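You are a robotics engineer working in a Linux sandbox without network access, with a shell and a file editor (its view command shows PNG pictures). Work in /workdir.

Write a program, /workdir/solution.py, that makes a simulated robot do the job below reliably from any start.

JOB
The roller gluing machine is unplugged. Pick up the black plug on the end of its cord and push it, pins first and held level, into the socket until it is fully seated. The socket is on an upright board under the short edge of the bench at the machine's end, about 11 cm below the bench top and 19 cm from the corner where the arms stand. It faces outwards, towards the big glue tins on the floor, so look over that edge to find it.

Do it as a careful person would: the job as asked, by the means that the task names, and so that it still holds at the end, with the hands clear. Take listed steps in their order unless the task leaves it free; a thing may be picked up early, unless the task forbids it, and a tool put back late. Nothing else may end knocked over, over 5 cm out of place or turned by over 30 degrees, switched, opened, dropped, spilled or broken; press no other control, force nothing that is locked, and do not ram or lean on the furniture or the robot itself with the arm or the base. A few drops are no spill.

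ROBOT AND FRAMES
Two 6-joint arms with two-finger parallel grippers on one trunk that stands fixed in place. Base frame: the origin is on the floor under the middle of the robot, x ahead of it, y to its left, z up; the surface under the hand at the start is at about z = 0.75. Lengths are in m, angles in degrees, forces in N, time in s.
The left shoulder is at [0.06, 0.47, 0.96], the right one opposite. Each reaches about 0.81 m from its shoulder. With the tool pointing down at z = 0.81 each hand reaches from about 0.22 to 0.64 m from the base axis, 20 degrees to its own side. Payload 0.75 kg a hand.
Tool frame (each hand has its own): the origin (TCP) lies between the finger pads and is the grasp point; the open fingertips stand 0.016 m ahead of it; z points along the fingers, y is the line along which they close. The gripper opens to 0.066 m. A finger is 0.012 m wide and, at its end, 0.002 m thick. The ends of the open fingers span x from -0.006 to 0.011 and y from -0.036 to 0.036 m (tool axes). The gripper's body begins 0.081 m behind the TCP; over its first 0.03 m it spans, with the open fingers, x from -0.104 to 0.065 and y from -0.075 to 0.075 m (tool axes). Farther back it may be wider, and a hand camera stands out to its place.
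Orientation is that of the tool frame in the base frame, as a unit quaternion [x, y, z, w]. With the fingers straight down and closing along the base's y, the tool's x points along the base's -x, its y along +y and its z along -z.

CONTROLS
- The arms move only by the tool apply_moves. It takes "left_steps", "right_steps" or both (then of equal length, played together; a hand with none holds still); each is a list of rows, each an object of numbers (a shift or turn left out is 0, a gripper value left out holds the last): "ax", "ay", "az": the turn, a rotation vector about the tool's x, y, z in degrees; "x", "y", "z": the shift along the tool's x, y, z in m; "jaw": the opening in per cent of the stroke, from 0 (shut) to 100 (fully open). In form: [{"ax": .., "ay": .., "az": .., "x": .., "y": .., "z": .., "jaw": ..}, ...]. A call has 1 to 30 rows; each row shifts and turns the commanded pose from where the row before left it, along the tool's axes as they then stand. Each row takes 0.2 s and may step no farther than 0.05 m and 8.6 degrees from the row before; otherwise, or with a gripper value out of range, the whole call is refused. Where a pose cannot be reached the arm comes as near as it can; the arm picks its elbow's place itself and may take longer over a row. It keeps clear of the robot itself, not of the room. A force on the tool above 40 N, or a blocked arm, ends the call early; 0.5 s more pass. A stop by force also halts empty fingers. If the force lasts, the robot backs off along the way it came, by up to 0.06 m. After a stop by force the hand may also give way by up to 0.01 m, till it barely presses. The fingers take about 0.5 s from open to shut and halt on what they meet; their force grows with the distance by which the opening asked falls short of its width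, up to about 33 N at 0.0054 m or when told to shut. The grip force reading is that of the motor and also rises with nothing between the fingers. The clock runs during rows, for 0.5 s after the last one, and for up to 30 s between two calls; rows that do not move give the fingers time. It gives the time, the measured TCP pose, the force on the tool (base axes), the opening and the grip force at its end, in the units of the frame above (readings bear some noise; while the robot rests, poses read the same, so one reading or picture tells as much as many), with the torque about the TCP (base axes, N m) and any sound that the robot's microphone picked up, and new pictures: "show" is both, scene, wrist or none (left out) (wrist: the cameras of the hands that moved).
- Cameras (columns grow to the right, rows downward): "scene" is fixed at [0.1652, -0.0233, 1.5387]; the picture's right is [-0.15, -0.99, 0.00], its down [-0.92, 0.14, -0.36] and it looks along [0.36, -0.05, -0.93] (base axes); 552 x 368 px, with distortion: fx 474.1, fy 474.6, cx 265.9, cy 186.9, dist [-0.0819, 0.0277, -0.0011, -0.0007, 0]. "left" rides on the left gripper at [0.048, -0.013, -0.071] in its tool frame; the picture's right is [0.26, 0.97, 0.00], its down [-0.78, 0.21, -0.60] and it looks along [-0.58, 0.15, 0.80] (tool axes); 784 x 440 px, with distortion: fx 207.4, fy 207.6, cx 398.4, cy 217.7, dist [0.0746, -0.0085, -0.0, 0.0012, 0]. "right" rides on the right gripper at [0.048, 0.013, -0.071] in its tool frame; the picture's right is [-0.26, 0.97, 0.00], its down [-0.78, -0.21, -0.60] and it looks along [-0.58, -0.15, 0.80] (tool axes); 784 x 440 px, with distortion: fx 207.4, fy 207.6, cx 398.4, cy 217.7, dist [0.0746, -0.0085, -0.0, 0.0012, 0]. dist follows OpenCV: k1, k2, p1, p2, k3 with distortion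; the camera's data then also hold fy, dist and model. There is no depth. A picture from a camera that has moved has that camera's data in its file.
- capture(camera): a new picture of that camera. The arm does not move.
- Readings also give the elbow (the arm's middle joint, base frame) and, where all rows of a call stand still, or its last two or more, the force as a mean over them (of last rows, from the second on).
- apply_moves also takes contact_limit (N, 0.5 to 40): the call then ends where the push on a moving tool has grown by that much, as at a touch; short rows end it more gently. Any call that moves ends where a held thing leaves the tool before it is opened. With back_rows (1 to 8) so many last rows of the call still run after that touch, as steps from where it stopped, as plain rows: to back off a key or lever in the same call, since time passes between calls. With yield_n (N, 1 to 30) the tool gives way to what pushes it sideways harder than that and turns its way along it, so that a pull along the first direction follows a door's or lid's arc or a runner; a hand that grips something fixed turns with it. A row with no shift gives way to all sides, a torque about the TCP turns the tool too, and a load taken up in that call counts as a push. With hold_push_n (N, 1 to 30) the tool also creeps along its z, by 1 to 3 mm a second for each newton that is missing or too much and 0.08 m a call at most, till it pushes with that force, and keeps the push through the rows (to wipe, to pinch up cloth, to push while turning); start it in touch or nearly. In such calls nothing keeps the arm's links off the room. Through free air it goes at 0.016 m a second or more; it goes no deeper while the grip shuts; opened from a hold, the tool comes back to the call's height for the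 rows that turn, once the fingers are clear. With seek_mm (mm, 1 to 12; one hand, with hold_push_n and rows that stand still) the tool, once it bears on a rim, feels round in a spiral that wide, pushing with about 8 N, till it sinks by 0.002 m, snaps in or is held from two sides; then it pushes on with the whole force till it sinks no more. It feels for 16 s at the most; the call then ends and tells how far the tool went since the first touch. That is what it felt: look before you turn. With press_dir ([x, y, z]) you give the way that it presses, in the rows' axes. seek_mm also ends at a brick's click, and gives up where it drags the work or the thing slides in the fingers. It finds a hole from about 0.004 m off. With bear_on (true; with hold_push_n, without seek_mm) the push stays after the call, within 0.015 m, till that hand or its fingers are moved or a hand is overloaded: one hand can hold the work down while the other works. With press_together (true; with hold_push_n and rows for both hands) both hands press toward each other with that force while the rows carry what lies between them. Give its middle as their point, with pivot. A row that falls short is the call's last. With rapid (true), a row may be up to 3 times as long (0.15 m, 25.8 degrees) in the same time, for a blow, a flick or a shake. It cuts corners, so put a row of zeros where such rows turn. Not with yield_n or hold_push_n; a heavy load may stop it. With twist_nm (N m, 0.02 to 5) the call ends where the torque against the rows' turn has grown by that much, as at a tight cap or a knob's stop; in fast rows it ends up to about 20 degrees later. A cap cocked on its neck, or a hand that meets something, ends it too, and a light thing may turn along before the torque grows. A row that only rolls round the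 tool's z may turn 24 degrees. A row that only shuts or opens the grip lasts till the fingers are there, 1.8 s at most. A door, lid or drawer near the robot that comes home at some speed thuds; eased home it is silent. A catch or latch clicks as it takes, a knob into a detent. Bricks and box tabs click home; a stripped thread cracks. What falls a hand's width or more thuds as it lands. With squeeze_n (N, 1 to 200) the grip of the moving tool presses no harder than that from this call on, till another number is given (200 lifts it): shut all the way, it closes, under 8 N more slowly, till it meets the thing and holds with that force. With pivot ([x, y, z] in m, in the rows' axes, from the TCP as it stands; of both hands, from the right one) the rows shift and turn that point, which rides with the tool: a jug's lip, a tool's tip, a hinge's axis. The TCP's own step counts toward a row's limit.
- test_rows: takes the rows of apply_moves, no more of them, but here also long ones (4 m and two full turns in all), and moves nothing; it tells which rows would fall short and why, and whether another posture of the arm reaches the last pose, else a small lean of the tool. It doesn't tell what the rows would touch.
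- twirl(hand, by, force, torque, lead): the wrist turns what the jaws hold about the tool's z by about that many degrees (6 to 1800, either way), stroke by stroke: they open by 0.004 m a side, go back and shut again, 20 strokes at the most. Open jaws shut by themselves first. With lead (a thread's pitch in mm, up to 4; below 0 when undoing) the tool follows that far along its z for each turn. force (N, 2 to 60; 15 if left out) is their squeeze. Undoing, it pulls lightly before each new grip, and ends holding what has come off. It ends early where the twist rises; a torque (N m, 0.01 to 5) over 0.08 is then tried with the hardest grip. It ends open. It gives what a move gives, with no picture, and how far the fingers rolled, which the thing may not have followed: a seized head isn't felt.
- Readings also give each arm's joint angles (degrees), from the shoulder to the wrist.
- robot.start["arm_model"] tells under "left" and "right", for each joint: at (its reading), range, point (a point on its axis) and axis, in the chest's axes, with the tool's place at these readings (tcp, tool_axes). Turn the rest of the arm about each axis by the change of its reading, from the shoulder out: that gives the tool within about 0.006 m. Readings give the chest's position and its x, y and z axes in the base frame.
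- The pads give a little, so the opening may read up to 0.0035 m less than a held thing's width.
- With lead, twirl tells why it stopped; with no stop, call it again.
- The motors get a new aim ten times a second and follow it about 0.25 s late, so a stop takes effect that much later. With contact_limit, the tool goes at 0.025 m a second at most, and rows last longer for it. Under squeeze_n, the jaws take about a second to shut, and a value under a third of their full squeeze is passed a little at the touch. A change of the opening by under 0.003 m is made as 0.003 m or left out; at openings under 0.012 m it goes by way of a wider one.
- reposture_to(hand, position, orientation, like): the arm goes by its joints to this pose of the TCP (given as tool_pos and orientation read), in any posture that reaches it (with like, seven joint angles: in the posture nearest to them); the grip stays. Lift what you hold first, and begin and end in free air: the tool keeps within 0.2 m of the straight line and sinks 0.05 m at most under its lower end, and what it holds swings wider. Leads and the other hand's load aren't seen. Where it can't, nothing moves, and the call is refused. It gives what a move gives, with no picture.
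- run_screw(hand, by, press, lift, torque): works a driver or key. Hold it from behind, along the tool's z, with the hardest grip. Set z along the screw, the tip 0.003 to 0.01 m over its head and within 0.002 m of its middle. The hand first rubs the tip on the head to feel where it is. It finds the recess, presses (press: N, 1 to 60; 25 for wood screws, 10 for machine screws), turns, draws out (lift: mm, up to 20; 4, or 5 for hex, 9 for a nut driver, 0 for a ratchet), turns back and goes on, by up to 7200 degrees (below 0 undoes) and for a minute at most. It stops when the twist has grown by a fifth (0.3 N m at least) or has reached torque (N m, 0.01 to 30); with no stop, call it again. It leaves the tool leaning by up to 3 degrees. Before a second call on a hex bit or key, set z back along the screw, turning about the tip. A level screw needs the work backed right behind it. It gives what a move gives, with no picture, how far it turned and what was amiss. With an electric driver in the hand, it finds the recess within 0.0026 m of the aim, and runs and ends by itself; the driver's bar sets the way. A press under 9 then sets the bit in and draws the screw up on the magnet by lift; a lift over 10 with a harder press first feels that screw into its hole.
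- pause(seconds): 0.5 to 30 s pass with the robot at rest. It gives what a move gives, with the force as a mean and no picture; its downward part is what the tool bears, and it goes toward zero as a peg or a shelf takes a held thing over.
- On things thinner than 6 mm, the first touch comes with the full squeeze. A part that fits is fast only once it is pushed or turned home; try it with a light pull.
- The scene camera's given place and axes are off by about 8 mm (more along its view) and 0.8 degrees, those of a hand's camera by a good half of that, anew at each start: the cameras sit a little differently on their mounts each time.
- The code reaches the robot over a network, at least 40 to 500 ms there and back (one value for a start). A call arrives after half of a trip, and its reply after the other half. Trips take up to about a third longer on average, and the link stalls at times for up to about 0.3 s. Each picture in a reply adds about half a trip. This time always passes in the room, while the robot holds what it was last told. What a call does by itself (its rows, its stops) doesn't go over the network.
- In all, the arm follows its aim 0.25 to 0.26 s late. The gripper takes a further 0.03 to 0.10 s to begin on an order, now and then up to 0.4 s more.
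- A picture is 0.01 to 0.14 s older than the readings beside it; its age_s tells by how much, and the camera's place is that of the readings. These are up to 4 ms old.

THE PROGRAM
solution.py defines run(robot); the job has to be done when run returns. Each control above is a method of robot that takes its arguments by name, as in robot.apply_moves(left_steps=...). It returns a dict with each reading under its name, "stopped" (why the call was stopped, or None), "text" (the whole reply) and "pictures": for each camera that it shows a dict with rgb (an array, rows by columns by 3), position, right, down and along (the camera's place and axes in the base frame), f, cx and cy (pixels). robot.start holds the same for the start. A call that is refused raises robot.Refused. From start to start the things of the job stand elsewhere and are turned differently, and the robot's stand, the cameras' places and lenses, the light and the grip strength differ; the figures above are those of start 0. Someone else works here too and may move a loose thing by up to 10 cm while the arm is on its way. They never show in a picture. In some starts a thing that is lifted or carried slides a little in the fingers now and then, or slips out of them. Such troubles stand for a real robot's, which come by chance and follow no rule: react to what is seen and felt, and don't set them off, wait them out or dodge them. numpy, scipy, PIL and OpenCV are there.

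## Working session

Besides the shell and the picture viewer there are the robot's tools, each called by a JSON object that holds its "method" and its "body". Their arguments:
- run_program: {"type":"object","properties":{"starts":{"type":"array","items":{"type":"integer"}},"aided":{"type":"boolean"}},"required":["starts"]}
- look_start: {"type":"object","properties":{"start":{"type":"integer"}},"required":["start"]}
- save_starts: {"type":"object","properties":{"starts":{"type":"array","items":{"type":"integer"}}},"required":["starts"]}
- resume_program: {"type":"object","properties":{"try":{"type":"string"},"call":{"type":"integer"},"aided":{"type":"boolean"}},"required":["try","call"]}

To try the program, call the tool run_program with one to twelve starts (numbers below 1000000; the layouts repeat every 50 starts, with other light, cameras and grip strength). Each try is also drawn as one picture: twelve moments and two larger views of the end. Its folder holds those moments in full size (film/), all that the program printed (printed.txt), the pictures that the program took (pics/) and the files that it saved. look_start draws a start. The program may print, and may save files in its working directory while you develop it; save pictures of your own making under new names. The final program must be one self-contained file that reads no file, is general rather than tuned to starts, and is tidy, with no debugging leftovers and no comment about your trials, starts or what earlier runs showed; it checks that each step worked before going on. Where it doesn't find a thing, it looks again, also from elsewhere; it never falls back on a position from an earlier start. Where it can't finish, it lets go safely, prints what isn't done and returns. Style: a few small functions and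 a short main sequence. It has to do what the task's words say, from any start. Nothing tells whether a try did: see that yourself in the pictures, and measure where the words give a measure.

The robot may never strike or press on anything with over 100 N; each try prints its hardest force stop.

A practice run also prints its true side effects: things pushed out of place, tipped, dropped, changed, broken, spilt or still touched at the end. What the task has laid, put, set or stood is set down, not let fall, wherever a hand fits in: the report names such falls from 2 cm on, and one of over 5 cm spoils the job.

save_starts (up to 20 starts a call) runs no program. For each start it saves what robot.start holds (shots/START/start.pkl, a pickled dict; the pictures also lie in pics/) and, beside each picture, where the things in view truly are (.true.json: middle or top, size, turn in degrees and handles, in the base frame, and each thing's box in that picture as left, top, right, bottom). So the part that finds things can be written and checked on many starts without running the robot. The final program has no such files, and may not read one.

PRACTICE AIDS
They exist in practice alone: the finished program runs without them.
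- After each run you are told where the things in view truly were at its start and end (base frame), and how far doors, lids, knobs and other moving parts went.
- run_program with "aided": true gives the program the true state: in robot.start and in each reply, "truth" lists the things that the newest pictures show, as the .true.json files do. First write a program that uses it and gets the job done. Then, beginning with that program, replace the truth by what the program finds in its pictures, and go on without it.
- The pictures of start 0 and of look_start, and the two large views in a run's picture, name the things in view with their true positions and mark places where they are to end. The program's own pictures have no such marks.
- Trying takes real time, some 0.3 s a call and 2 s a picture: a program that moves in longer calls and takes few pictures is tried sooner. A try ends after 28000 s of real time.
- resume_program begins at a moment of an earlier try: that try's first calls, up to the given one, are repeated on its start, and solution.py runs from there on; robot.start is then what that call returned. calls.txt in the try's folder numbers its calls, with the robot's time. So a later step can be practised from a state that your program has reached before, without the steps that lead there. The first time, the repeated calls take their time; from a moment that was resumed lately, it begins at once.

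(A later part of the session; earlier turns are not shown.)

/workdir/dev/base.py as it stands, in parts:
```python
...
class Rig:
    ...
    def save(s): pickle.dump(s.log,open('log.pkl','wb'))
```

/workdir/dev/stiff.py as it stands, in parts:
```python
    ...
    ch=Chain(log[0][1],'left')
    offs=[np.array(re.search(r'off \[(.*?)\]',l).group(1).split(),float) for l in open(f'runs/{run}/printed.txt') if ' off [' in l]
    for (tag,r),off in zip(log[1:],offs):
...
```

{"method": "run_program", "body": {"starts": [2030,2031,2032,2033,2034,2035,2036,2037,2038,2039]}}

```text
start 2030: the program ran to its end; ended at 124 s after 77 calls; force stops 0; side effects: none; picture: runs/103_start2030/film.png
truly, at the start (base frame, m): roller gluing machine plug middle [0.395, -0.012, 0.766], turned -153.0 degrees; socket middle [0.48, -0.002, 0.64], turned -180.0 degrees; wooden mallet middle [0.744, -0.316, 0.804], turned 151.0 degrees; tangle of rubber bands middle [0.665, -0.12, 0.769], turned 105.0 degrees; white work tray middle [0.615, -0.385, 0.765], turned 90.0 degrees; tangle of rubber bands middle [0.687, -0.204, 0.769], turned 105.0 degrees
truly, at the end (base frame, m): roller gluing machine plug middle [0.48, 0.012, 0.64], turned 0.0 degrees; socket middle [0.48, -0.002, 0.64], turned -180.0 degrees; roller gluing machine cord middle [0.67, 0.002, 0.575]; tangle of rubber bands middle [0.665, -0.12, 0.769], turned 105.0 degrees; tangle of rubber bands middle [0.723, -0.105, 0.769], turned 105.0 degrees; white work tray middle [0.615, -0.385, 0.765], turned 90.0 degrees; batch card middle [0.602, -0.57, 0.759], turned 99.0 degrees; glued block of batch cards middle [0.598, -0.575, 0.755], turned 92.0 degrees; tangle of rubber bands middle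 [0.687, -0.204, 0.769], turned 105.0 degrees; wooden mallet middle [0.744, -0.316, 0.804], turned 151.0 degrees; rubber band tin middle [0.716, -0.195, 0.769], turned 105.0 degrees; rubber stamp middle [0.595, -0.7, 0.79], turned 90.0 degrees; tangle of rubber bands middle [0.745, -0.187, 0.769], turned 105.0 degrees
The plug is seated in the socket.

start 2031: the program ran to its end; ended at 122 s after 79 calls; force stops 0; side effects: none; picture: runs/103_start2031/film.png
truly, at the start (base frame, m): roller gluing machine plug middle [0.419, -0.185, 0.771], turned 162.0 degrees; socket middle [0.48, -0.052, 0.64], turned -180.0 degrees; wooden mallet middle [0.745, -0.366, 0.804], turned 151.0 degrees; tangle of rubber bands middle [0.665, -0.17, 0.769], turned 105.0 degrees; tangle of rubber bands middle [0.688, -0.253, 0.769], turned 105.0 degrees; white work tray middle [0.615, -0.435, 0.765], turned 90.0 degrees; rubber band tin middle [0.716, -0.244, 0.769], turned 105.0 degrees; tangle of rubber bands middle [0.709, -0.334, 0.769], turned 105.0 degrees
truly, at the end (base frame, m): roller gluing machine plug middle [0.48, -0.038, 0.64], turned 0.0 degrees; socket middle [0.48, -0.052, 0.64], turned -180.0 degrees; tangle of rubber bands middle [0.665, -0.17, 0.769], turned 105.0 degrees; roller gluing machine cord middle [0.695, -0.064, 0.574]; tangle of rubber bands middle [0.723, -0.155, 0.769], turned 105.0 degrees; white work tray middle [0.615, -0.435, 0.765], turned 90.0 degrees; wooden mallet middle [0.745, -0.366, 0.804], turned 151.0 degrees; batch card middle [0.602, -0.62, 0.759], turned 99.0 degrees; glued block of batch cards middle [0.598, -0.625, 0.755], turned 92.0 degrees; tangle of rubber bands middle [0.688, -0.253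, 0.769], turned 105.0 degrees; rubber band tin middle [0.716, -0.244, 0.769], turned 105.0 degrees; tangle of rubber bands middle [0.745, -0.237, 0.769], turned 105.0 degrees
The plug is seated in the socket.

start 2032: the program ran to its end; ended at 127 s after 80 calls; force stops 0; side effects: none; picture: runs/103_start2032/film.png
truly, at the start (base frame, m): roller gluing machine plug middle [0.5, -0.162, 0.771], turned 171.0 degrees; socket middle [0.53, -0.002, 0.64], turned -180.0 degrees; wooden mallet middle [0.794, -0.316, 0.804], turned 151.0 degrees; tangle of rubber bands middle [0.715, -0.12, 0.769], turned 105.0 degrees; white work tray middle [0.665, -0.385, 0.765], turned 90.0 degrees; tangle of rubber bands middle [0.737, -0.204, 0.769], turned 105.0 degrees
truly, at the end (base frame, m): roller gluing machine plug middle [0.53, 0.012, 0.64], turned 0.0 degrees; socket middle [0.53, -0.002, 0.64], turned -180.0 degrees; tangle of rubber bands middle [0.715, -0.12, 0.769], turned 105.0 degrees; roller gluing machine cord middle [0.747, -0.007, 0.576]; tangle of rubber bands middle [0.773, -0.105, 0.769], turned 105.0 degrees; tangle of rubber bands middle [0.737, -0.204, 0.769], turned 105.0 degrees; rubber band tin middle [0.766, -0.195, 0.769], turned 105.0 degrees; white work tray middle [0.665, -0.385, 0.765], turned 90.0 degrees; batch card middle [0.652, -0.57, 0.759], turned 99.0 degrees; glued block of batch cards middle [0.648, -0.575, 0.755], turned 92.0 degrees; tangle of rubber bands middle [0.795, -0.187, 0.769], turned 105.0 degrees; wooden mallet middle [0.794, -0.316, 0.804], turned 151.0 degrees
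The plug is seated in the socket.

start 2033: the program ran to its end; ended at 124 s after 76 calls; force stops 0; side effects: none; picture: runs/103_start2033/film.png
truly, at the start (base frame, m): roller gluing machine plug middle [0.407, -0.078, 0.771], turned 175.0 degrees; socket middle [0.53, -0.002, 0.64], turned -180.0 degrees
truly, at the end (base frame, m): roller gluing machine plug middle [0.53, 0.012, 0.64], turned -1.0 degrees; socket middle [0.53, -0.002, 0.64], turned -180.0 degrees; roller gluing machine cord middle [0.726, -0.015, 0.568]; tangle of rubber bands middle [0.715, -0.12, 0.769], turned 105.0 degrees; tangle of rubber bands middle [0.773, -0.105, 0.769], turned 105.0 degrees; tangle of rubber bands middle [0.737, -0.203, 0.769], turned 105.0 degrees; rubber band tin middle [0.766, -0.194, 0.769], turned 105.0 degrees; white work tray middle [0.665, -0.385, 0.765], turned 90.0 degrees; batch card middle [0.652, -0.57, 0.759], turned 99.0 degrees; glued block of batch cards middle [0.648, -0.575, 0.755], turned 92.0 degrees; tangle of rubber bands middle [0.795, -0.187, 0.769], turned 105.0 degrees; wooden mallet middle [0.795, -0.316, 0.804], turned 151.0 degrees
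The plug is seated in the socket.

start 2034: the program ran to its end; ended at 187 s after 107 calls; force stops 0; side effects: none; picture: runs/103_start2034/film.png
truly, at the start (base frame, m): roller gluing machine plug middle [0.436, -0.042, 0.771], turned -11.0 degrees; socket middle [0.48, -0.002, 0.64], turned -180.0 degrees; wooden mallet middle [0.744, -0.316, 0.804], turned 151.0 degrees; tangle of rubber bands middle [0.665, -0.12, 0.769], turned 105.0 degrees; white work tray middle [0.615, -0.385, 0.765], turned 90.0 degrees; tangle of rubber bands middle [0.687, -0.204, 0.769], turned 105.0 degrees; tangle of rubber bands middle [0.709, -0.285, 0.769], turned 105.0 degrees; rubber band tin middle [0.716, -0.195, 0.769], turned 105.0 degrees; tangle of rubber bands middle [0.723, -0.105, 0.769], turned 105.0 degrees; tangle of rubber bands middle [0.745, -0.187, 0.769], turned 105.0 degrees
truly, at the end (base frame, m): roller gluing machine plug middle [0.48, 0.012, 0.64], turned 0.0 degrees; socket middle [0.48, -0.002, 0.64], turned -180.0 degrees; tangle of rubber bands middle [0.665, -0.12, 0.769], turned 105.0 degrees; roller gluing machine cord middle [0.68, -0.012, 0.555]; tangle of rubber bands middle [0.723, -0.105, 0.769], turned 105.0 degrees; white work tray middle [0.615, -0.385, 0.765], turned 90.0 degrees; batch card middle [0.602, -0.57, 0.759], turned 99.0 degrees; glued block of batch cards middle [0.598, -0.575, 0.755], turned 92.0 degrees; tangle of rubber bands middle [0.687, -0.204, 0.769], turned 105.0 degrees; wooden mallet middle [0.744, -0.316, 0.804], turned 151.0 degrees; rubber band tin middle [0.716, -0.195, 0.769], turned 105.0 degrees; tangle of rubber bands middle [0.745, -0.187, 0.769], turned 105.0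 degrees
Once more: the plug had to be put within better reach.
The plug is seated in the socket.

start 2035: the program ran to its end; ended at 299 s after 134 calls; force stops 0; side effects: none; picture: runs/103_start2035/film.png
truly, at the start (base frame, m): roller gluing machine plug middle [0.463, -0.051, 0.769], turned 13.0 degrees; socket middle [0.48, 0.048, 0.64], turned -180.0 degrees; wooden mallet middle [0.745, -0.266, 0.804], turned 151.0 degrees; tangle of rubber bands middle [0.665, -0.07, 0.769], turned 105.0 degrees; tangle of rubber bands middle [0.687, -0.153, 0.769], turned 105.0 degrees; white work tray middle [0.615, -0.335, 0.765], turned 90.0 degrees
truly, at the end (base frame, m): roller gluing machine plug middle [0.48, 0.062, 0.64], turned 1.0 degrees; socket middle [0.48, 0.048, 0.64], turned -180.0 degrees; roller gluing machine cord middle [0.706, 0.044, 0.57]; batch card middle [0.602, -0.52, 0.759], turned 99.0 degrees; glued block of batch cards middle [0.598, -0.525, 0.755], turned 92.0 degrees; white work tray middle [0.615, -0.335, 0.765], turned 90.0 degrees; rubber stamp middle [0.595, -0.65, 0.79], turned 90.0 degrees; rubber band tin middle [0.716, -0.144, 0.769], turned 105.0 degrees; wooden mallet middle [0.745, -0.266, 0.804], turned 151.0 degrees
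Once more: the plug left the right hand.
Once more: the plug had to be put within better reach.
The plug is seated in the socket.

start 2036: the program ran to its end; ended at 148 s after 83 calls; force stops 0; side effects: none; picture: runs/103_start2036/film.png
truly, at the start (base frame, m): roller gluing machine plug middle [0.415, -0.125, 0.771], turned 162.0 degrees; socket middle [0.43, -0.002, 0.64], turned -180.0 degrees; wooden mallet middle [0.694, -0.316, 0.804], turned 151.0 degrees; white work tray middle [0.565, -0.385, 0.765], turned 90.0 degrees; tangle of rubber bands middle [0.637, -0.204, 0.769], turned 105.0 degrees; tangle of rubber bands middle [0.659, -0.285, 0.769], turned 105.0 degrees; tangle of rubber bands middle [0.615, -0.12, 0.769], turned 105.0 degrees; rubber band tin middle [0.666, -0.195, 0.769], turned 105.0 degrees; glue pot lid middle [0.72, -0.409, 0.834], turned 90.0 degrees; tangle of rubber bands middle [0.695, -0.187, 0.769], turned 105.0 degrees; tangle of rubber bands middle [0.717, -0.269, 0.769], turned 105.0 degrees; tangle of rubber bands middle [0.673, -0.105, 0.769], turned 105.0 degrees; batch card middle [0.552, -0.57, 0.759], turned 99.0 degrees; yellow glue pot middle [0.72, -0.409, 0.793], turned 90.0 degrees; glued block of batch cards middle [0.548, -0.575, 0.755], turned 92.0 degrees; yellow pull ring middle [0.671, -0.459, 0.752], turned 98.0 degrees
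truly, at the end (base frame, m): roller gluing machine plug middle [0.43, 0.012, 0.64], turned 0.0 degrees; socket middle [0.43, -0.002, 0.64], turned -180.0 degrees; tangle of rubber bands middle [0.615, -0.12, 0.769], turned 105.0 degrees; roller gluing machine cord middle [0.65, -0.008, 0.573]; white work tray middle [0.565, -0.385, 0.765], turned 90.0 degrees; batch card middle [0.552, -0.57, 0.759], turned 99.0 degrees; glued block of batch cards middle [0.548, -0.575, 0.755], turned 92.0 degrees; tangle of rubber bands middle [0.673, -0.105, 0.769], turned 105.0 degrees; wooden mallet middle [0.694, -0.316, 0.804], turned 151.0 degrees; rubber stamp middle [0.545, -0.7, 0.79], turned 90.0 degrees; tangle of rubber bands middle [0.637, -0.204, 0.769], turned 105.0 degrees; rubber band tin middle [0.666, -0.195, 0.769], turned 105.0 degrees; yellow pull ring middle [0.671, -0.459, 0.752], turned 98.0 degrees; glue pot lid middle [0.72, -0.409, 0.834], turned 90.0 degrees; tangle of rubber bands middle [0.695, -0.187, 0.769], turned 105.0 degrees; tangle of rubber bands middle [0.659, -0.285, 0.769], turned 105.0 degrees
The plug is seated in the socket.

start 2037: the program ran to its end; ended at 129 s after 79 calls; force stops 0; side effects: none; picture: runs/103_start2037/film.png
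truly, at the start (base frame, m): roller gluing machine plug middle [0.582, -0.006, 0.771], turned 119.0 degrees; socket middle [0.53, 0.048, 0.64], turned -180.0 degrees; wooden mallet middle [0.794, -0.266, 0.804], turned 151.0 degrees; white work tray middle [0.665, -0.335, 0.765], turned 90.0 degrees; tangle of rubber bands middle [0.715, -0.07, 0.769], turned 105.0 degrees; tangle of rubber bands middle [0.737, -0.154, 0.769], turned 105.0 degrees; tangle of rubber bands middle [0.759, -0.235, 0.769], turned 105.0 degrees; rubber band tin middle [0.766, -0.145, 0.769], turned 105.0 degrees
truly, at the end (base frame, m): roller gluing machine plug middle [0.53, 0.062, 0.64], turned -1.0 degrees; socket middle [0.53, 0.048, 0.64], turned -180.0 degrees; tangle of rubber bands middle [0.715, -0.07, 0.769], turned 105.0 degrees; roller gluing machine cord middle [0.755, 0.034, 0.571]; tangle of rubber bands middle [0.773, -0.055, 0.769], turned 105.0 degrees; batch card middle [0.652, -0.52, 0.759], turned 99.0 degrees; glued block of batch cards middle [0.648, -0.525, 0.755], turned 92.0 degrees; rubber band tin middle [0.766, -0.145, 0.769], turned 105.0 degrees; white work tray middle [0.665, -0.335, 0.765], turned 90.0 degrees; rubber stamp middle [0.645, -0.65, 0.79], turned 90.0 degrees; wooden mallet middle [0.794, -0.266, 0.804], turned 151.0 degrees
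The plug is seated in the socket.

start 2038: the program ran to its end; ended at 164 s after 84 calls; force stops 0; side effects: none; picture: runs/103_start2038/film.png
truly, at the start (base frame, m): roller gluing machine plug middle [0.495, -0.105, 0.77], turned 35.0 degrees; wooden mallet middle [0.744, -0.266, 0.804], turned 151.0 degrees
truly, at the end (base frame, m): roller gluing machine plug middle [0.48, 0.062, 0.64], turned -1.0 degrees; socket middle [0.48, 0.048, 0.64], turned -180.0 degrees; roller gluing machine cord middle [0.703, 0.076, 0.59]; tangle of rubber bands middle [0.665, -0.07, 0.769], turned 105.0 degrees; tangle of rubber bands middle [0.723, -0.055, 0.769], turned 105.0 degrees; batch card middle [0.602, -0.52, 0.759], turned 99.0 degrees; glued block of batch cards middle [0.598, -0.525, 0.755], turned 92.0 degrees; white work tray middle [0.615, -0.335, 0.765], turned 90.0 degrees; rubber stamp middle [0.595, -0.65, 0.79], turned 90.0 degrees; tangle of rubber bands middle [0.687, -0.154, 0.769], turned 105.0 degrees; rubber band tin middle [0.716, -0.145, 0.769], turned 105.0 degrees; tangle of rubber bands middle [0.745, -0.137, 0.769], turned 105.0 degrees; wooden mallet middle [0.744, -0.266, 0.804], turned 151.0 degrees
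The plug is seated in the socket.

start 2039: the program ran to its end; ended at 127 s after 78 calls; force stops 0; side effects: none; picture: runs/103_start2039/film.png
truly, at the start (base frame, m): roller gluing machine plug middle [0.328, -0.098, 0.771], turned -141.0 degrees; socket middle [0.43, -0.002, 0.64], turned -180.0 degrees; wooden mallet middle [0.694, -0.316, 0.804], turned 151.0 degrees; white work tray middle [0.565, -0.385, 0.765], turned 90.0 degrees; tangle of rubber bands middle [0.659, -0.285, 0.769], turned 105.0 degrees; tangle of rubber bands middle [0.637, -0.204, 0.769], turned 105.0 degrees; glue pot lid middle [0.72, -0.409, 0.834], turned 90.0 degrees; tangle of rubber bands middle [0.615, -0.12, 0.769], turned 105.0 degrees; rubber band tin middle [0.666, -0.195, 0.769], turned 105.0 degrees; tangle of rubber bands middle [0.717, -0.269, 0.769], turned 105.0 degrees; yellow glue pot middle [0.72, -0.409, 0.793], turned 90.0 degrees; tangle of rubber bands middle [0.695, -0.187, 0.769], turned 105.0 degrees; batch card middle [0.552, -0.57, 0.759], turned 99.0 degrees; yellow pull ring middle [0.671, -0.459, 0.752], turned 98.0 degrees; glued block of batch cards middle [0.548, -0.575, 0.755], turned 92.0 degrees; tangle of rubber bands middle [0.673, -0.105, 0.769], turned 105.0 degrees
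truly, at the end (base frame, m): roller gluing machine plug middle [0.43, 0.012, 0.64], turned -1.0 degrees; socket middle [0.43, -0.002, 0.64], turned -180.0 degrees; roller gluing machine cord middle [0.576, 0.024, 0.683]; tangle of rubber bands middle [0.615, -0.12, 0.769], turned 105.0 degrees; white work tray middle [0.565, -0.385, 0.765], turned 90.0 degrees; batch card middle [0.552, -0.57, 0.759], turned 99.0 degrees; tangle of rubber bands middle [0.673, -0.105, 0.769], turned 105.0 degrees; glued block of batch cards middle [0.548, -0.575, 0.755], turned 92.0 degrees; wooden mallet middle [0.694, -0.316, 0.804], turned 151.0 degrees; tangle of rubber bands middle [0.637, -0.204, 0.769], turned 105.0 degrees; rubber band tin middle [0.666, -0.195, 0.769], turned 105.0 degrees; yellow pull ring middle [0.671, -0.459, 0.752], turned 98.0 degrees; glue pot lid middle [0.72, -0.409, 0.834], turned 90.0 degrees; tangle of rubber bands middle [0.695, -0.187, 0.769], turned 105.0 degrees; tangle of rubber bands middle [0.659, -0.285, 0.769], turned 105.0 degrees; tally sheet middle [0.687, -0.557, 0.764], its own corners [[0.772, -0.627, 0.763], [0.781, -0.5, 0.764], [0.602, -0.487, 0.764], [0.593, -0.615, 0.763]], 100% lying open
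The plug is seated in the socket.
```

{"method": "run_program", "body": {"starts": [2040,2041,2042,2043,2044,2045,2046,2047,2048,2049]}}

```text
start 2040: the program ran to its end; ended at 125 s after 82 calls; force stops 0; side effects: none; picture: runs/104_start2040/film.png
truly, at the start (base frame, m): roller gluing machine plug middle [0.489, 0.012, 0.771], turned -128.0 degrees; socket middle [0.53, 0.048, 0.64], turned -180.0 degrees
truly, at the end (base frame, m): roller gluing machine plug middle [0.53, 0.062, 0.64], turned 0.0 degrees; socket middle [0.53, 0.048, 0.64], turned -180.0 degrees; roller gluing machine cord middle [0.695, 0.065, 0.631]; tangle of rubber bands middle [0.715, -0.07, 0.769], turned 105.0 degrees; batch card middle [0.652, -0.52, 0.759], turned 99.0 degrees; glued block of batch cards middle [0.648, -0.525, 0.755], turned 92.0 degrees; tangle of rubber bands middle [0.737, -0.154, 0.769], turned 105.0 degrees; rubber band tin middle [0.766, -0.145, 0.769], turned 105.0 degrees; white work tray middle [0.665, -0.335, 0.765], turned 90.0 degrees; rubber stamp middle [0.645, -0.65, 0.79], turned 90.0 degrees; wooden mallet middle [0.794, -0.266, 0.804], turned 151.0 degrees
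The plug is seated in the socket.

start 2041: the program ran to its end; ended at 233 s after 135 calls; force stops 0; side effects: none; picture: runs/104_start2041/film.png
truly, at the start (base frame, m): roller gluing machine plug middle [0.485, -0.035, 0.771], turned -150.0 degrees; socket middle [0.48, 0.048, 0.64], turned -180.0 degrees; wooden mallet middle [0.744, -0.266, 0.804], turned 151.0 degrees; tangle of rubber bands middle [0.665, -0.07, 0.769], turned 105.0 degrees; tangle of rubber bands middle [0.687, -0.154, 0.769], turned 105.0 degrees; white work tray middle [0.615, -0.335, 0.765], turned 90.0 degrees; tangle of rubber bands middle [0.709, -0.235, 0.769], turned 105.0 degrees; rubber band tin middle [0.716, -0.145, 0.769], turned 105.0 degrees; tangle of rubber bands middle [0.723, -0.055, 0.769], turned 105.0 degrees; tangle of rubber bands middle [0.745, -0.137, 0.769], turned 105.0 degrees; tangle of rubber bands middle [0.767, -0.219, 0.769], turned 105.0 degrees
truly, at the end (base frame, m): roller gluing machine plug middle [0.48, 0.062, 0.64], turned 0.0 degrees; socket middle [0.48, 0.048, 0.64], turned -180.0 degrees; roller gluing machine cord middle [0.687, 0.051, 0.582]; tangle of rubber bands middle [0.665, -0.07, 0.769], turned 105.0 degrees; tangle of rubber bands middle [0.723, -0.055, 0.769], turned 105.0 degrees; batch card middle [0.602, -0.52, 0.759], turned 99.0 degrees; glued block of batch cards middle [0.598, -0.525, 0.755], turned 92.0 degrees; white work tray middle [0.615, -0.335, 0.765], turned 90.0 degrees; rubber stamp middle [0.595, -0.65, 0.79], turned 90.0 degrees; tangle of rubber bands middle [0.687, -0.154, 0.769], turned 105.0 degrees; rubber band tin middle [0.716, -0.145, 0.769], turned 105.0 degrees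; tangle of rubber bands middle [0.745, -0.137, 0.769], turned 105.0 degrees; wooden mallet middle [0.744, -0.266, 0.804], turned 151.0 degrees
Once more: the plug left the right hand.
The plug is seated in the socket.

start 2042: the program ran to its end; ended at 139 s after 89 calls; force stops 1, the hardest at 40 N; side effects: none; picture: runs/104_start2042/film.png
truly, at the start (base frame, m): roller gluing machine plug middle [0.469, -0.169, 0.769], turned 17.0 degrees; socket middle [0.48, -0.002, 0.64], turned -180.0 degrees; wooden mallet middle [0.744, -0.316, 0.804], turned 151.0 degrees; white work tray middle [0.615, -0.385, 0.765], turned 90.0 degrees; tangle of rubber bands middle [0.687, -0.204, 0.769], turned 105.0 degrees; tangle of rubber bands middle [0.665, -0.12, 0.769], turned 105.0 degrees; tangle of rubber bands middle [0.709, -0.285, 0.769], turned 105.0 degrees; rubber band tin middle [0.716, -0.195, 0.769], turned 105.0 degrees; tangle of rubber bands middle [0.745, -0.187, 0.769], turned 105.0 degrees; tangle of rubber bands middle [0.723, -0.105, 0.769], turned 105.0 degrees; glue pot lid middle [0.77, -0.409, 0.834], turned 90.0 degrees; tangle of rubber bands middle [0.767, -0.269, 0.769], turned 105.0 degrees; batch card middle [0.602, -0.57, 0.759], turned 99.0 degrees; glued block of batch cards middle [0.598, -0.575, 0.755], turned 92.0 degrees; yellow pull ring middle [0.721, -0.459, 0.752], turned 98.0 degrees; yellow glue pot middle [0.77, -0.409, 0.793], turned 90.0 degrees
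truly, at the end (base frame, m): roller gluing machine plug middle [0.48, 0.013, 0.64], turned 0.0 degrees; socket middle [0.48, -0.002, 0.64], turned -180.0 degrees; roller gluing machine cord middle [0.696, 0.007, 0.574]; tangle of rubber bands middle [0.665, -0.12, 0.769], turned 105.0 degrees; tangle of rubber bands middle [0.723, -0.105, 0.769], turned 105.0 degrees; white work tray middle [0.615, -0.385, 0.765], turned 90.0 degrees; batch card middle [0.602, -0.57, 0.759], turned 99.0 degrees; glued block of batch cards middle [0.598, -0.575, 0.755], turned 92.0 degrees; wooden mallet middle [0.744, -0.316, 0.804], turned 151.0 degrees; rubber band tin middle [0.716, -0.195, 0.769], turned 105.0 degrees
The plug is seated in the socket.

start 2043: the program ran to its end; ended at 145 s after 85 calls; force stops 0; side effects: none; picture: runs/104_start2043/film.png
truly, at the start (base frame, m): roller gluing machine plug middle [0.526, -0.132, 0.77], turned 2.0 degrees; socket middle [0.48, -0.052, 0.64], turned -180.0 degrees; wooden mallet middle [0.744, -0.366, 0.804], turned 151.0 degrees; white work tray middle [0.615, -0.435, 0.765], turned 90.0 degrees; tangle of rubber bands middle [0.687, -0.254, 0.769], turned 105.0 degrees; tangle of rubber bands middle [0.665, -0.17, 0.769], turned 105.0 degrees; tangle of rubber bands middle [0.709, -0.335, 0.769], turned 105.0 degrees; rubber band tin middle [0.716, -0.245, 0.769], turned 105.0 degrees; tangle of rubber bands middle [0.745, -0.237, 0.769], turned 105.0 degrees; tangle of rubber bands middle [0.723, -0.155, 0.769], turned 105.0 degrees; glue pot lid middle [0.77, -0.459, 0.834], turned 90.0 degrees; tangle of rubber bands middle [0.767, -0.319, 0.769], turned 105.0 degrees
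truly, at the end (base frame, m): roller gluing machine plug middle [0.48, -0.038, 0.64], turned 0.0 degrees; socket middle [0.48, -0.052, 0.64], turned -180.0 degrees; roller gluing machine cord middle [0.692, -0.05, 0.572]; tangle of rubber bands middle [0.665, -0.17, 0.769], turned 105.0 degrees; tangle of rubber bands middle [0.723, -0.155, 0.769], turned 105.0 degrees; white work tray middle [0.615, -0.435, 0.765], turned 90.0 degrees; wooden mallet middle [0.744, -0.366, 0.804], turned 151.0 degrees; batch card middle [0.602, -0.62, 0.759], turned 99.0 degrees; glued block of batch cards middle [0.598, -0.625, 0.755], turned 92.0 degrees; tangle of rubber bands middle [0.687, -0.254, 0.769], turned 105.0 degrees; rubber band tin middle [0.716, -0.245, 0.769], turned 105.0 degrees; tangle of rubber bands middle [0.745, -0.237, 0.769], turned 105.0 degrees
The plug is seated in the socket.

start 2044: the program ran to its end; ended at 142 s after 88 calls; force stops 1, the hardest at 40 N; side effects: none; picture: runs/104_start2044/film.png
truly, at the start (base frame, m): roller gluing machine plug middle [0.435, -0.154, 0.771], turned -145.0 degrees; socket middle [0.43, -0.002, 0.64], turned -180.0 degrees; wooden mallet middle [0.695, -0.316, 0.804], turned 151.0 degrees; white work tray middle [0.565, -0.385, 0.765], turned 90.0 degrees; tangle of rubber bands middle [0.637, -0.203, 0.769], turned 105.0 degrees; tangle of rubber bands middle [0.615, -0.12, 0.769], turned 105.0 degrees; tangle of rubber bands middle [0.659, -0.284, 0.769], turned 105.0 degrees
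truly, at the end (base frame, m): roller gluing machine plug middle [0.43, 0.012, 0.64], turned 0.0 degrees; socket middle [0.43, -0.002, 0.64], turned -180.0 degrees; roller gluing machine cord middle [0.636, 0.0, 0.6]; tangle of rubber bands middle [0.615, -0.12, 0.769], turned 105.0 degrees; white work tray middle [0.565, -0.385, 0.765], turned 90.0 degrees; batch card middle [0.552, -0.57, 0.759], turned 99.0 degrees; glued block of batch cards middle [0.548, -0.575, 0.755], turned 92.0 degrees; tangle of rubber bands middle [0.673, -0.105, 0.769], turned 105.0 degrees; wooden mallet middle [0.695, -0.316, 0.804], turned 151.0 degrees; rubber stamp middle [0.545, -0.7, 0.79], turned 90.0 degrees; tangle of rubber bands middle [0.637, -0.203, 0.769], turned 105.0 degrees; rubber band tin middle [0.666, -0.194, 0.769], turned 105.0 degrees; yellow pull ring middle [0.672, -0.459, 0.752], turned 98.0 degrees; glue pot lid middle [0.72, -0.408, 0.834], turned 90.0 degrees; tangle of rubber bands middle [0.695, -0.187, 0.769], turned 105.0 degrees; tangle of rubber bands middle [0.659, -0.284, 0.769], turned 105.0 degrees
The plug is seated in the socket.

start 2045: the program ran to its end; ended at 130 s after 86 calls; force stops 0; side effects: none; picture: runs/104_start2045/film.png
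truly, at the start (base frame, m): roller gluing machine plug middle [0.49, -0.121, 0.771], turned 152.0 degrees; socket middle [0.43, -0.002, 0.64], turned -180.0 degrees; wooden mallet middle [0.694, -0.316, 0.804], turned 151.0 degrees; tangle of rubber bands middle [0.615, -0.12, 0.769], turned 105.0 degrees; tangle of rubber bands middle [0.637, -0.204, 0.769], turned 105.0 degrees; white work tray middle [0.565, -0.385, 0.765], turned 90.0 degrees; tangle of rubber bands middle [0.659, -0.285, 0.769], turned 105.0 degrees; rubber band tin middle [0.666, -0.195, 0.769], turned 105.0 degrees; tangle of rubber bands middle [0.673, -0.105, 0.769], turned 105.0 degrees; tangle of rubber bands middle [0.695, -0.187, 0.769], turned 105.0 degrees; tangle of rubber bands middle [0.717, -0.269, 0.769], turned 105.0 degrees; glue pot lid middle [0.72, -0.409, 0.834], turned 90.0 degrees
truly, at the end (base frame, m): roller gluing machine plug middle [0.43, 0.012, 0.64], turned -1.0 degrees; socket middle [0.43, -0.002, 0.64], turned -180.0 degrees; tangle of rubber bands middle [0.615, -0.12, 0.769], turned 105.0 degrees; roller gluing machine cord middle [0.658, -0.002, 0.575]; white work tray middle [0.565, -0.385, 0.765], turned 90.0 degrees; batch card middle [0.552, -0.57, 0.759], turned 99.0 degrees; tangle of rubber bands middle [0.673, -0.105, 0.769], turned 105.0 degrees; glued block of batch cards middle [0.548, -0.575, 0.755], turned 92.0 degrees; wooden mallet middle [0.694, -0.316, 0.804], turned 151.0 degrees; rubber band tin middle [0.666, -0.195, 0.769], turned 105.0 degrees; yellow pull ring middle [0.671, -0.459, 0.752], turned 98.0 degrees; glue pot lid middle [0.72, -0.409, 0.834], turned 90.0 degrees; tangle of rubber bands middle [0.659, -0.285, 0.769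], turned 105.0 degrees; tally sheet middle [0.687, -0.557, 0.764], its own corners [[0.772, -0.627, 0.763], [0.781, -0.5, 0.764], [0.602, -0.487, 0.764], [0.593, -0.615, 0.763]], 100% lying open
The plug is seated in the socket.

start 2046: the program ran to its end; ended at 130 s after 81 calls; force stops 0; side effects: none; picture: runs/104_start2046/film.png
truly, at the start (base frame, m): roller gluing machine plug middle [0.4, -0.047, 0.771], turned -25.0 degrees; socket middle [0.48, 0.048, 0.64], turned -180.0 degrees; wooden mallet middle [0.744, -0.266, 0.804], turned 151.0 degrees; tangle of rubber bands middle [0.665, -0.07, 0.769], turned 105.0 degrees; tangle of rubber bands middle [0.687, -0.154, 0.769], turned 105.0 degrees; white work tray middle [0.615, -0.335, 0.765], turned 90.0 degrees
truly, at the end (base frame, m): roller gluing machine plug middle [0.48, 0.062, 0.64], turned 1.0 degrees; socket middle [0.48, 0.048, 0.64], turned -180.0 degrees; roller gluing machine cord middle [0.674, 0.054, 0.545]; tangle of rubber bands middle [0.665, -0.07, 0.769], turned 105.0 degrees; tangle of rubber bands middle [0.723, -0.055, 0.769], turned 105.0 degrees; batch card middle [0.602, -0.52, 0.759], turned 99.0 degrees; glued block of batch cards middle [0.598, -0.525, 0.755], turned 92.0 degrees; white work tray middle [0.615, -0.335, 0.765], turned 90.0 degrees; rubber stamp middle [0.595, -0.65, 0.79], turned 90.0 degrees; tangle of rubber bands middle [0.687, -0.154, 0.769], turned 105.0 degrees; rubber band tin middle [0.716, -0.145, 0.769], turned 105.0 degrees; tangle of rubber bands middle [0.745, -0.137, 0.769], turned 105.0 degrees; wooden mallet middle [0.744, -0.266, 0.804], turned 151.0 degrees
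The plug is seated in the socket.

start 2047: the program ran to its end; ended at 122 s after 75 calls; force stops 0; side effects: none; picture: runs/104_start2047/film.png
truly, at the start (base frame, m): roller gluing machine plug middle [0.366, -0.087, 0.771], turned 63.0 degrees; socket middle [0.43, -0.052, 0.64], turned -180.0 degrees; wooden mallet middle [0.695, -0.366, 0.804], turned 151.0 degrees; tangle of rubber bands middle [0.615, -0.17, 0.769], turned 105.0 degrees; tangle of rubber bands middle [0.638, -0.253, 0.769], turned 105.0 degrees; white work tray middle [0.565, -0.435, 0.765], turned 90.0 degrees; rubber band tin middle [0.666, -0.244, 0.769], turned 105.0 degrees; tangle of rubber bands middle [0.673, -0.155, 0.769], turned 105.0 degrees; tangle of rubber bands middle [0.695, -0.237, 0.769], turned 105.0 degrees; tangle of rubber bands middle [0.717, -0.319, 0.769], turned 105.0 degrees
truly, at the end (base frame, m): roller gluing machine plug middle [0.43, -0.037, 0.64], turned 0.0 degrees; socket middle [0.43, -0.052, 0.64], turned -180.0 degrees; tangle of rubber bands middle [0.615, -0.17, 0.769], turned 105.0 degrees; white work tray middle [0.565, -0.435, 0.765], turned 90.0 degrees; roller gluing machine cord middle [0.652, -0.07, 0.576]; wooden mallet middle [0.695, -0.366, 0.804], turned 151.0 degrees; tangle of rubber bands middle [0.673, -0.155, 0.769], turned 105.0 degrees; batch card middle [0.552, -0.62, 0.759], turned 99.0 degrees; glued block of batch cards middle [0.548, -0.625, 0.755], turned 92.0 degrees; tangle of rubber bands middle [0.638, -0.253, 0.769], turned 105.0 degrees; tangle of rubber bands middle [0.659, -0.334, 0.769], turned 105.0 degrees; rubber band tin middle [0.666, -0.244, 0.769], turned 105.0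 degrees; glue pot lid middle [0.72, -0.458, 0.834], turned 90.0 degrees; yellow pull ring middle [0.672, -0.509, 0.752], turned 98.0 degrees; tangle of rubber bands middle [0.695, -0.237, 0.769], turned 105.0 degrees; yellow glue pot middle [0.72, -0.458, 0.793], turned 90.0 degrees
The plug is seated in the socket.

start 2048: the program ran to its end; ended at 415 s after 226 calls; force stops 1, the hardest at 40 N; side effects: none; picture: runs/104_start2048/film.png
truly, at the start (base frame, m): roller gluing machine plug middle [0.418, -0.053, 0.769], turned -43.0 degrees; socket middle [0.48, -0.002, 0.64], turned -180.0 degrees; wooden mallet middle [0.744, -0.316, 0.804], turned 151.0 degrees; white work tray middle [0.615, -0.385, 0.765], turned 90.0 degrees; tangle of rubber bands middle [0.665, -0.12, 0.769], turned 105.0 degrees; tangle of rubber bands middle [0.687, -0.204, 0.769], turned 105.0 degrees; tangle of rubber bands middle [0.709, -0.285, 0.769], turned 105.0 degrees
truly, at the end (base frame, m): roller gluing machine plug middle [0.48, 0.012, 0.64], turned -1.0 degrees; socket middle [0.48, -0.002, 0.64], turned -180.0 degrees; roller gluing machine cord middle [0.601, 0.018, 0.691]; tangle of rubber bands middle [0.665, -0.12, 0.769], turned 105.0 degrees; tangle of rubber bands middle [0.723, -0.105, 0.769], turned 105.0 degrees; white work tray middle [0.615, -0.385, 0.765], turned 90.0 degrees; batch card middle [0.602, -0.57, 0.759], turned 99.0 degrees; glued block of batch cards middle [0.598, -0.575, 0.755], turned 92.0 degrees; tangle of rubber bands middle [0.687, -0.204, 0.769], turned 105.0 degrees; rubber band tin middle [0.716, -0.195, 0.769], turned 105.0 degrees; wooden mallet middle [0.744, -0.316, 0.804], turned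 151.0 degrees; tangle of rubber bands middle [0.745, -0.187, 0.769], turned 105.0 degrees; rubber stamp middle [0.595, -0.7, 0.79], turned 90.0 degrees
Once more: the plug turned away from the fingers.
Once more: the plug had to be put within better reach.
Once more: the plug had to be put within better reach.
Once more: the plug had to be put within better reach.
The plug is seated in the socket.

start 2049: the program ran to its end; ended at 155 s after 86 calls; force stops 0; side effects: none; picture: runs/104_start2049/film.png
truly, at the start (base frame, m): roller gluing machine plug middle [0.459, -0.084, 0.77], turned 44.0 degrees; socket middle [0.53, 0.048, 0.64], turned -180.0 degrees; wooden mallet middle [0.794, -0.266, 0.804], turned 151.0 degrees; tangle of rubber bands middle [0.715, -0.07, 0.769], turned 105.0 degrees; white work tray middle [0.665, -0.335, 0.765], turned 90.0 degrees; tangle of rubber bands middle [0.737, -0.154, 0.769], turned 105.0 degrees; tangle of rubber bands middle [0.759, -0.235, 0.769], turned 105.0 degrees; rubber band tin middle [0.766, -0.145, 0.769], turned 105.0 degrees; tangle of rubber bands middle [0.773, -0.055, 0.769], turned 105.0 degrees
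truly, at the end (base frame, m): roller gluing machine plug middle [0.53, 0.062, 0.64], turned 0.0 degrees; socket middle [0.53, 0.048, 0.64], turned -180.0 degrees; tangle of rubber bands middle [0.715, -0.07, 0.769], turned 105.0 degrees; roller gluing machine cord middle [0.748, 0.059, 0.57]; tangle of rubber bands middle [0.773, -0.055, 0.769], turned 105.0 degrees; batch card middle [0.652, -0.52, 0.759], turned 99.0 degrees; glued block of batch cards middle [0.648, -0.525, 0.755], turned 92.0 degrees; tangle of rubber bands middle [0.737, -0.154, 0.769], turned 105.0 degrees; rubber band tin middle [0.766, -0.145, 0.769], turned 105.0 degrees; white work tray middle [0.665, -0.335, 0.765], turned 90.0 degrees; tangle of rubber bands middle [0.795, -0.137, 0.769], turned 105.0 degrees; rubber stamp middle [0.645, -0.65, 0.79], turned 90.0 degrees; wooden mallet middle [0.794, -0.266, 0.804], turned 151.0 degrees
The plug is seated in the socket.
```

```bash
cd /workdir && cmp solution.py solution_final_099.py.bak && cmp solution.py runs/104_start2049/solution.py && echo same; grep -H "Once more" runs/{099,101,102,103,104}_*/printed.txt | sed 's/runs\///; s/\/printed.txt//'; python - <<'E'
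from PIL import Image, ImageDraw
import glob
ds=sorted(glob.glob('runs/104_*'))+['runs/099_start2005','runs/102_start2027']
o=Image.new('RGB',(4*330,3*300))
for i,d in enumerate(ds):
    m=Image.open(sorted(glob.glob(d+'/pics/*_left.png'))[-1]).crop((280,30,500,230)).resize((330,300),Image.LANCZOS)
    ImageDraw.Draw(m).text((4,4),d[-4:],fill=(255,255,0)); o.paste(m,((i%4)*330,(i//4)*300))
o.save('/tmp/a.png')
o=Image.new('RGB',(1280,1200))
for i,d in enumerate(['runs/102_start2027','runs/104_start2048']): o.paste(Image.open(d+'/film.png').crop((0,0,1280,600)),(0,600*i))
o.save('/tmp/b.png')
E
```

```text
same
099_start2002:Once more: the plug left the right hand.
099_start2004:Once more: the right hand met something.
099_start2004:Once more: the plug left the right hand.
102_start2027:Once more: the plug was not lifted.
103_start2034:Once more: the plug had to be put within better reach.
103_start2035:Once more: the plug left the right hand.
103_start2035:Once more: the plug had to be put within better reach.
104_start2041:Once more: the plug left the right hand.
104_start2048:Once more: the plug turned away from the fingers.
104_start2048:Once more: the plug had to be put within better reach.
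104_start2048:Once more: the plug had to be put within better reach.
104_start2048:Once more: the plug had to be put within better reach.
```

View /tmp/a.png

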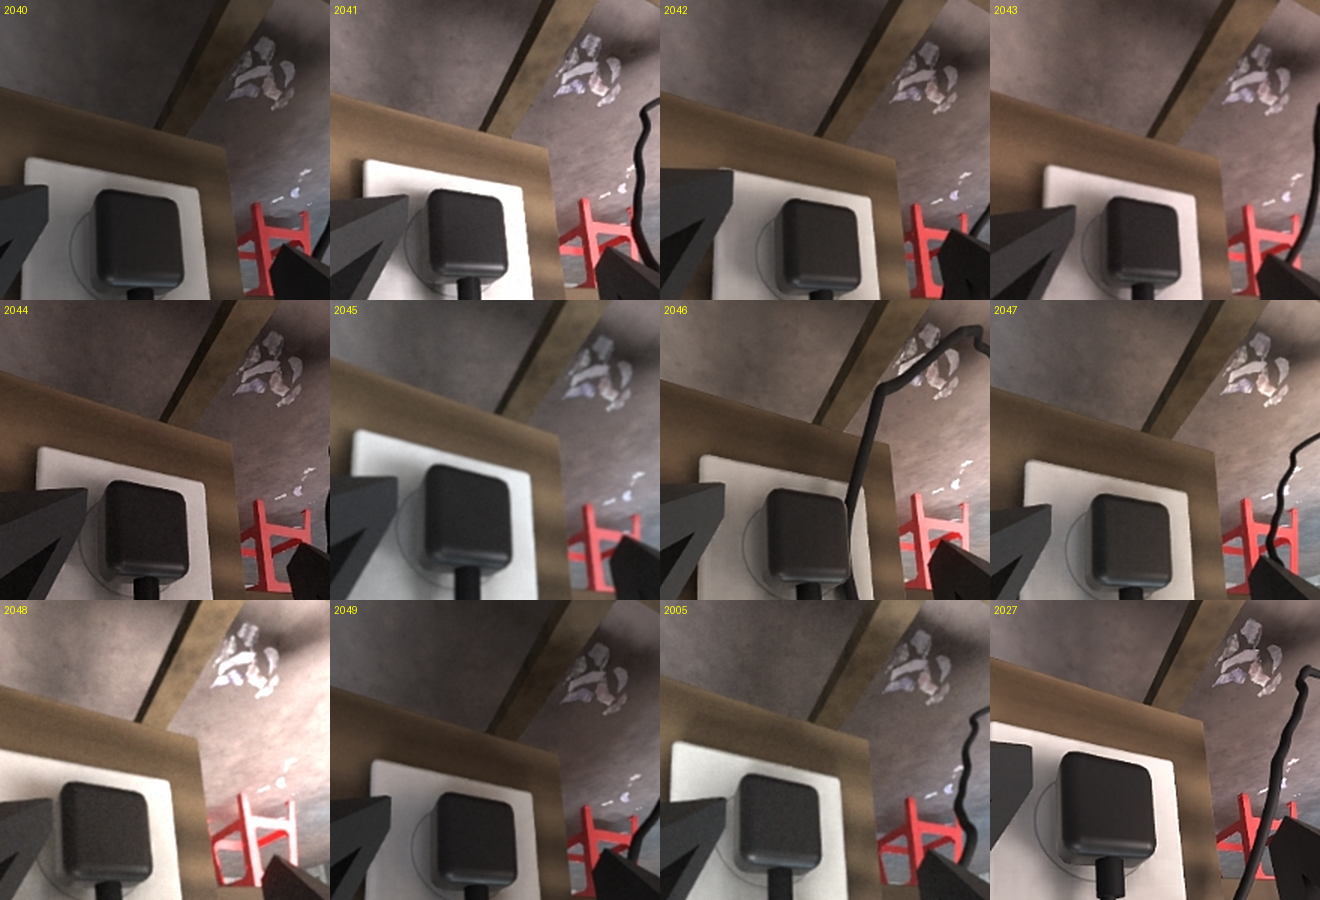

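View /tmp/b.png

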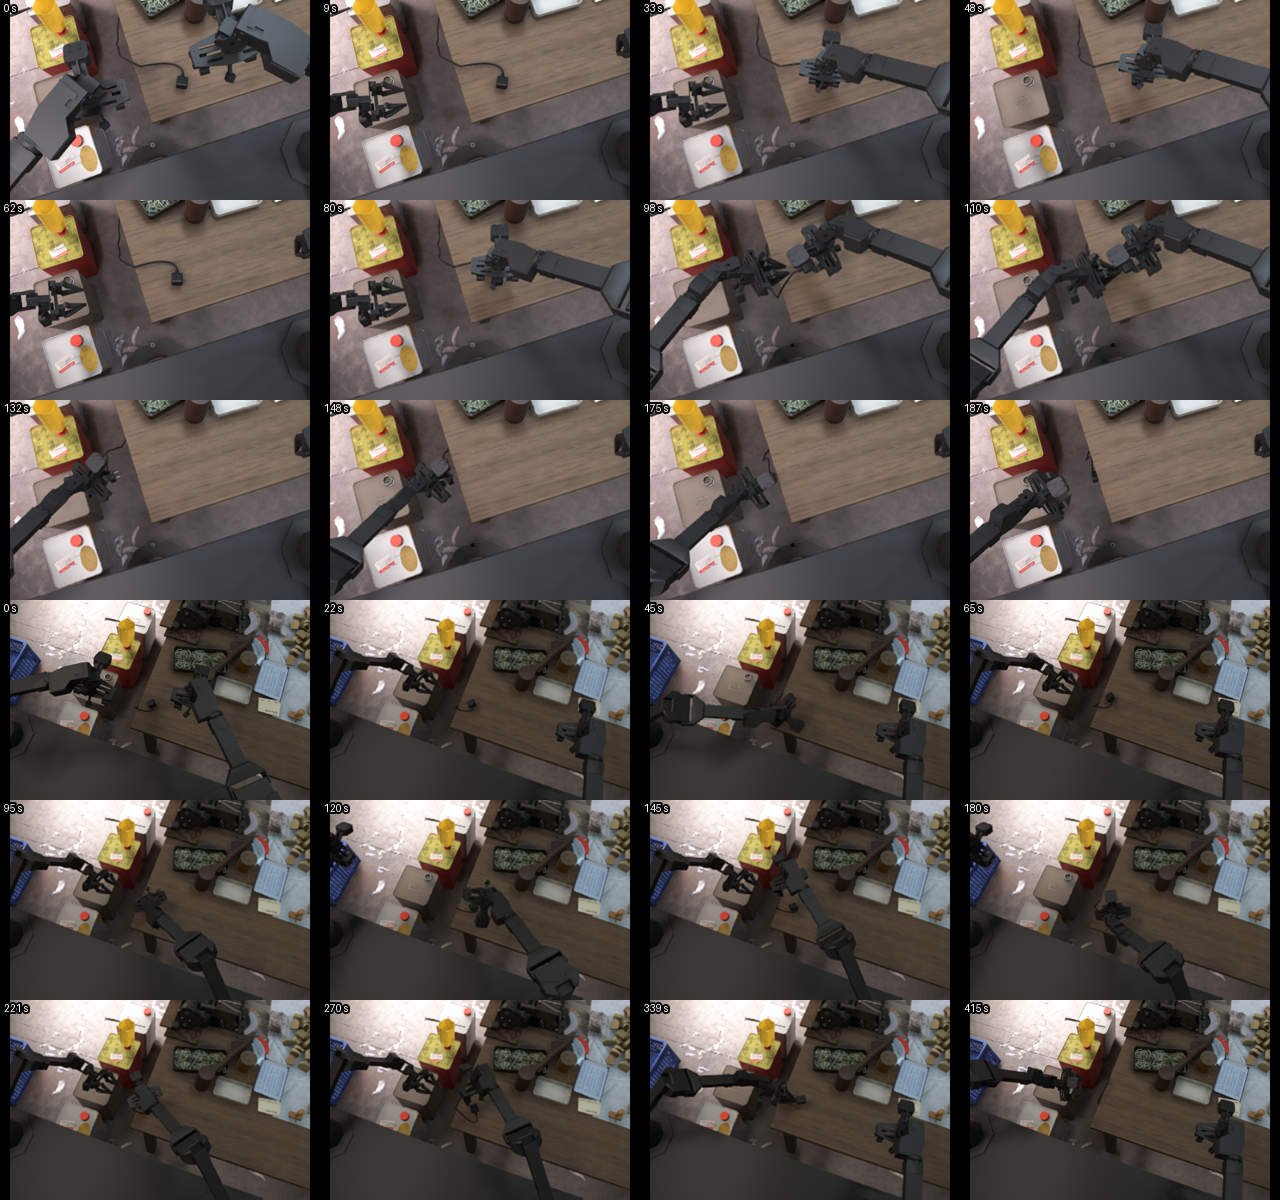

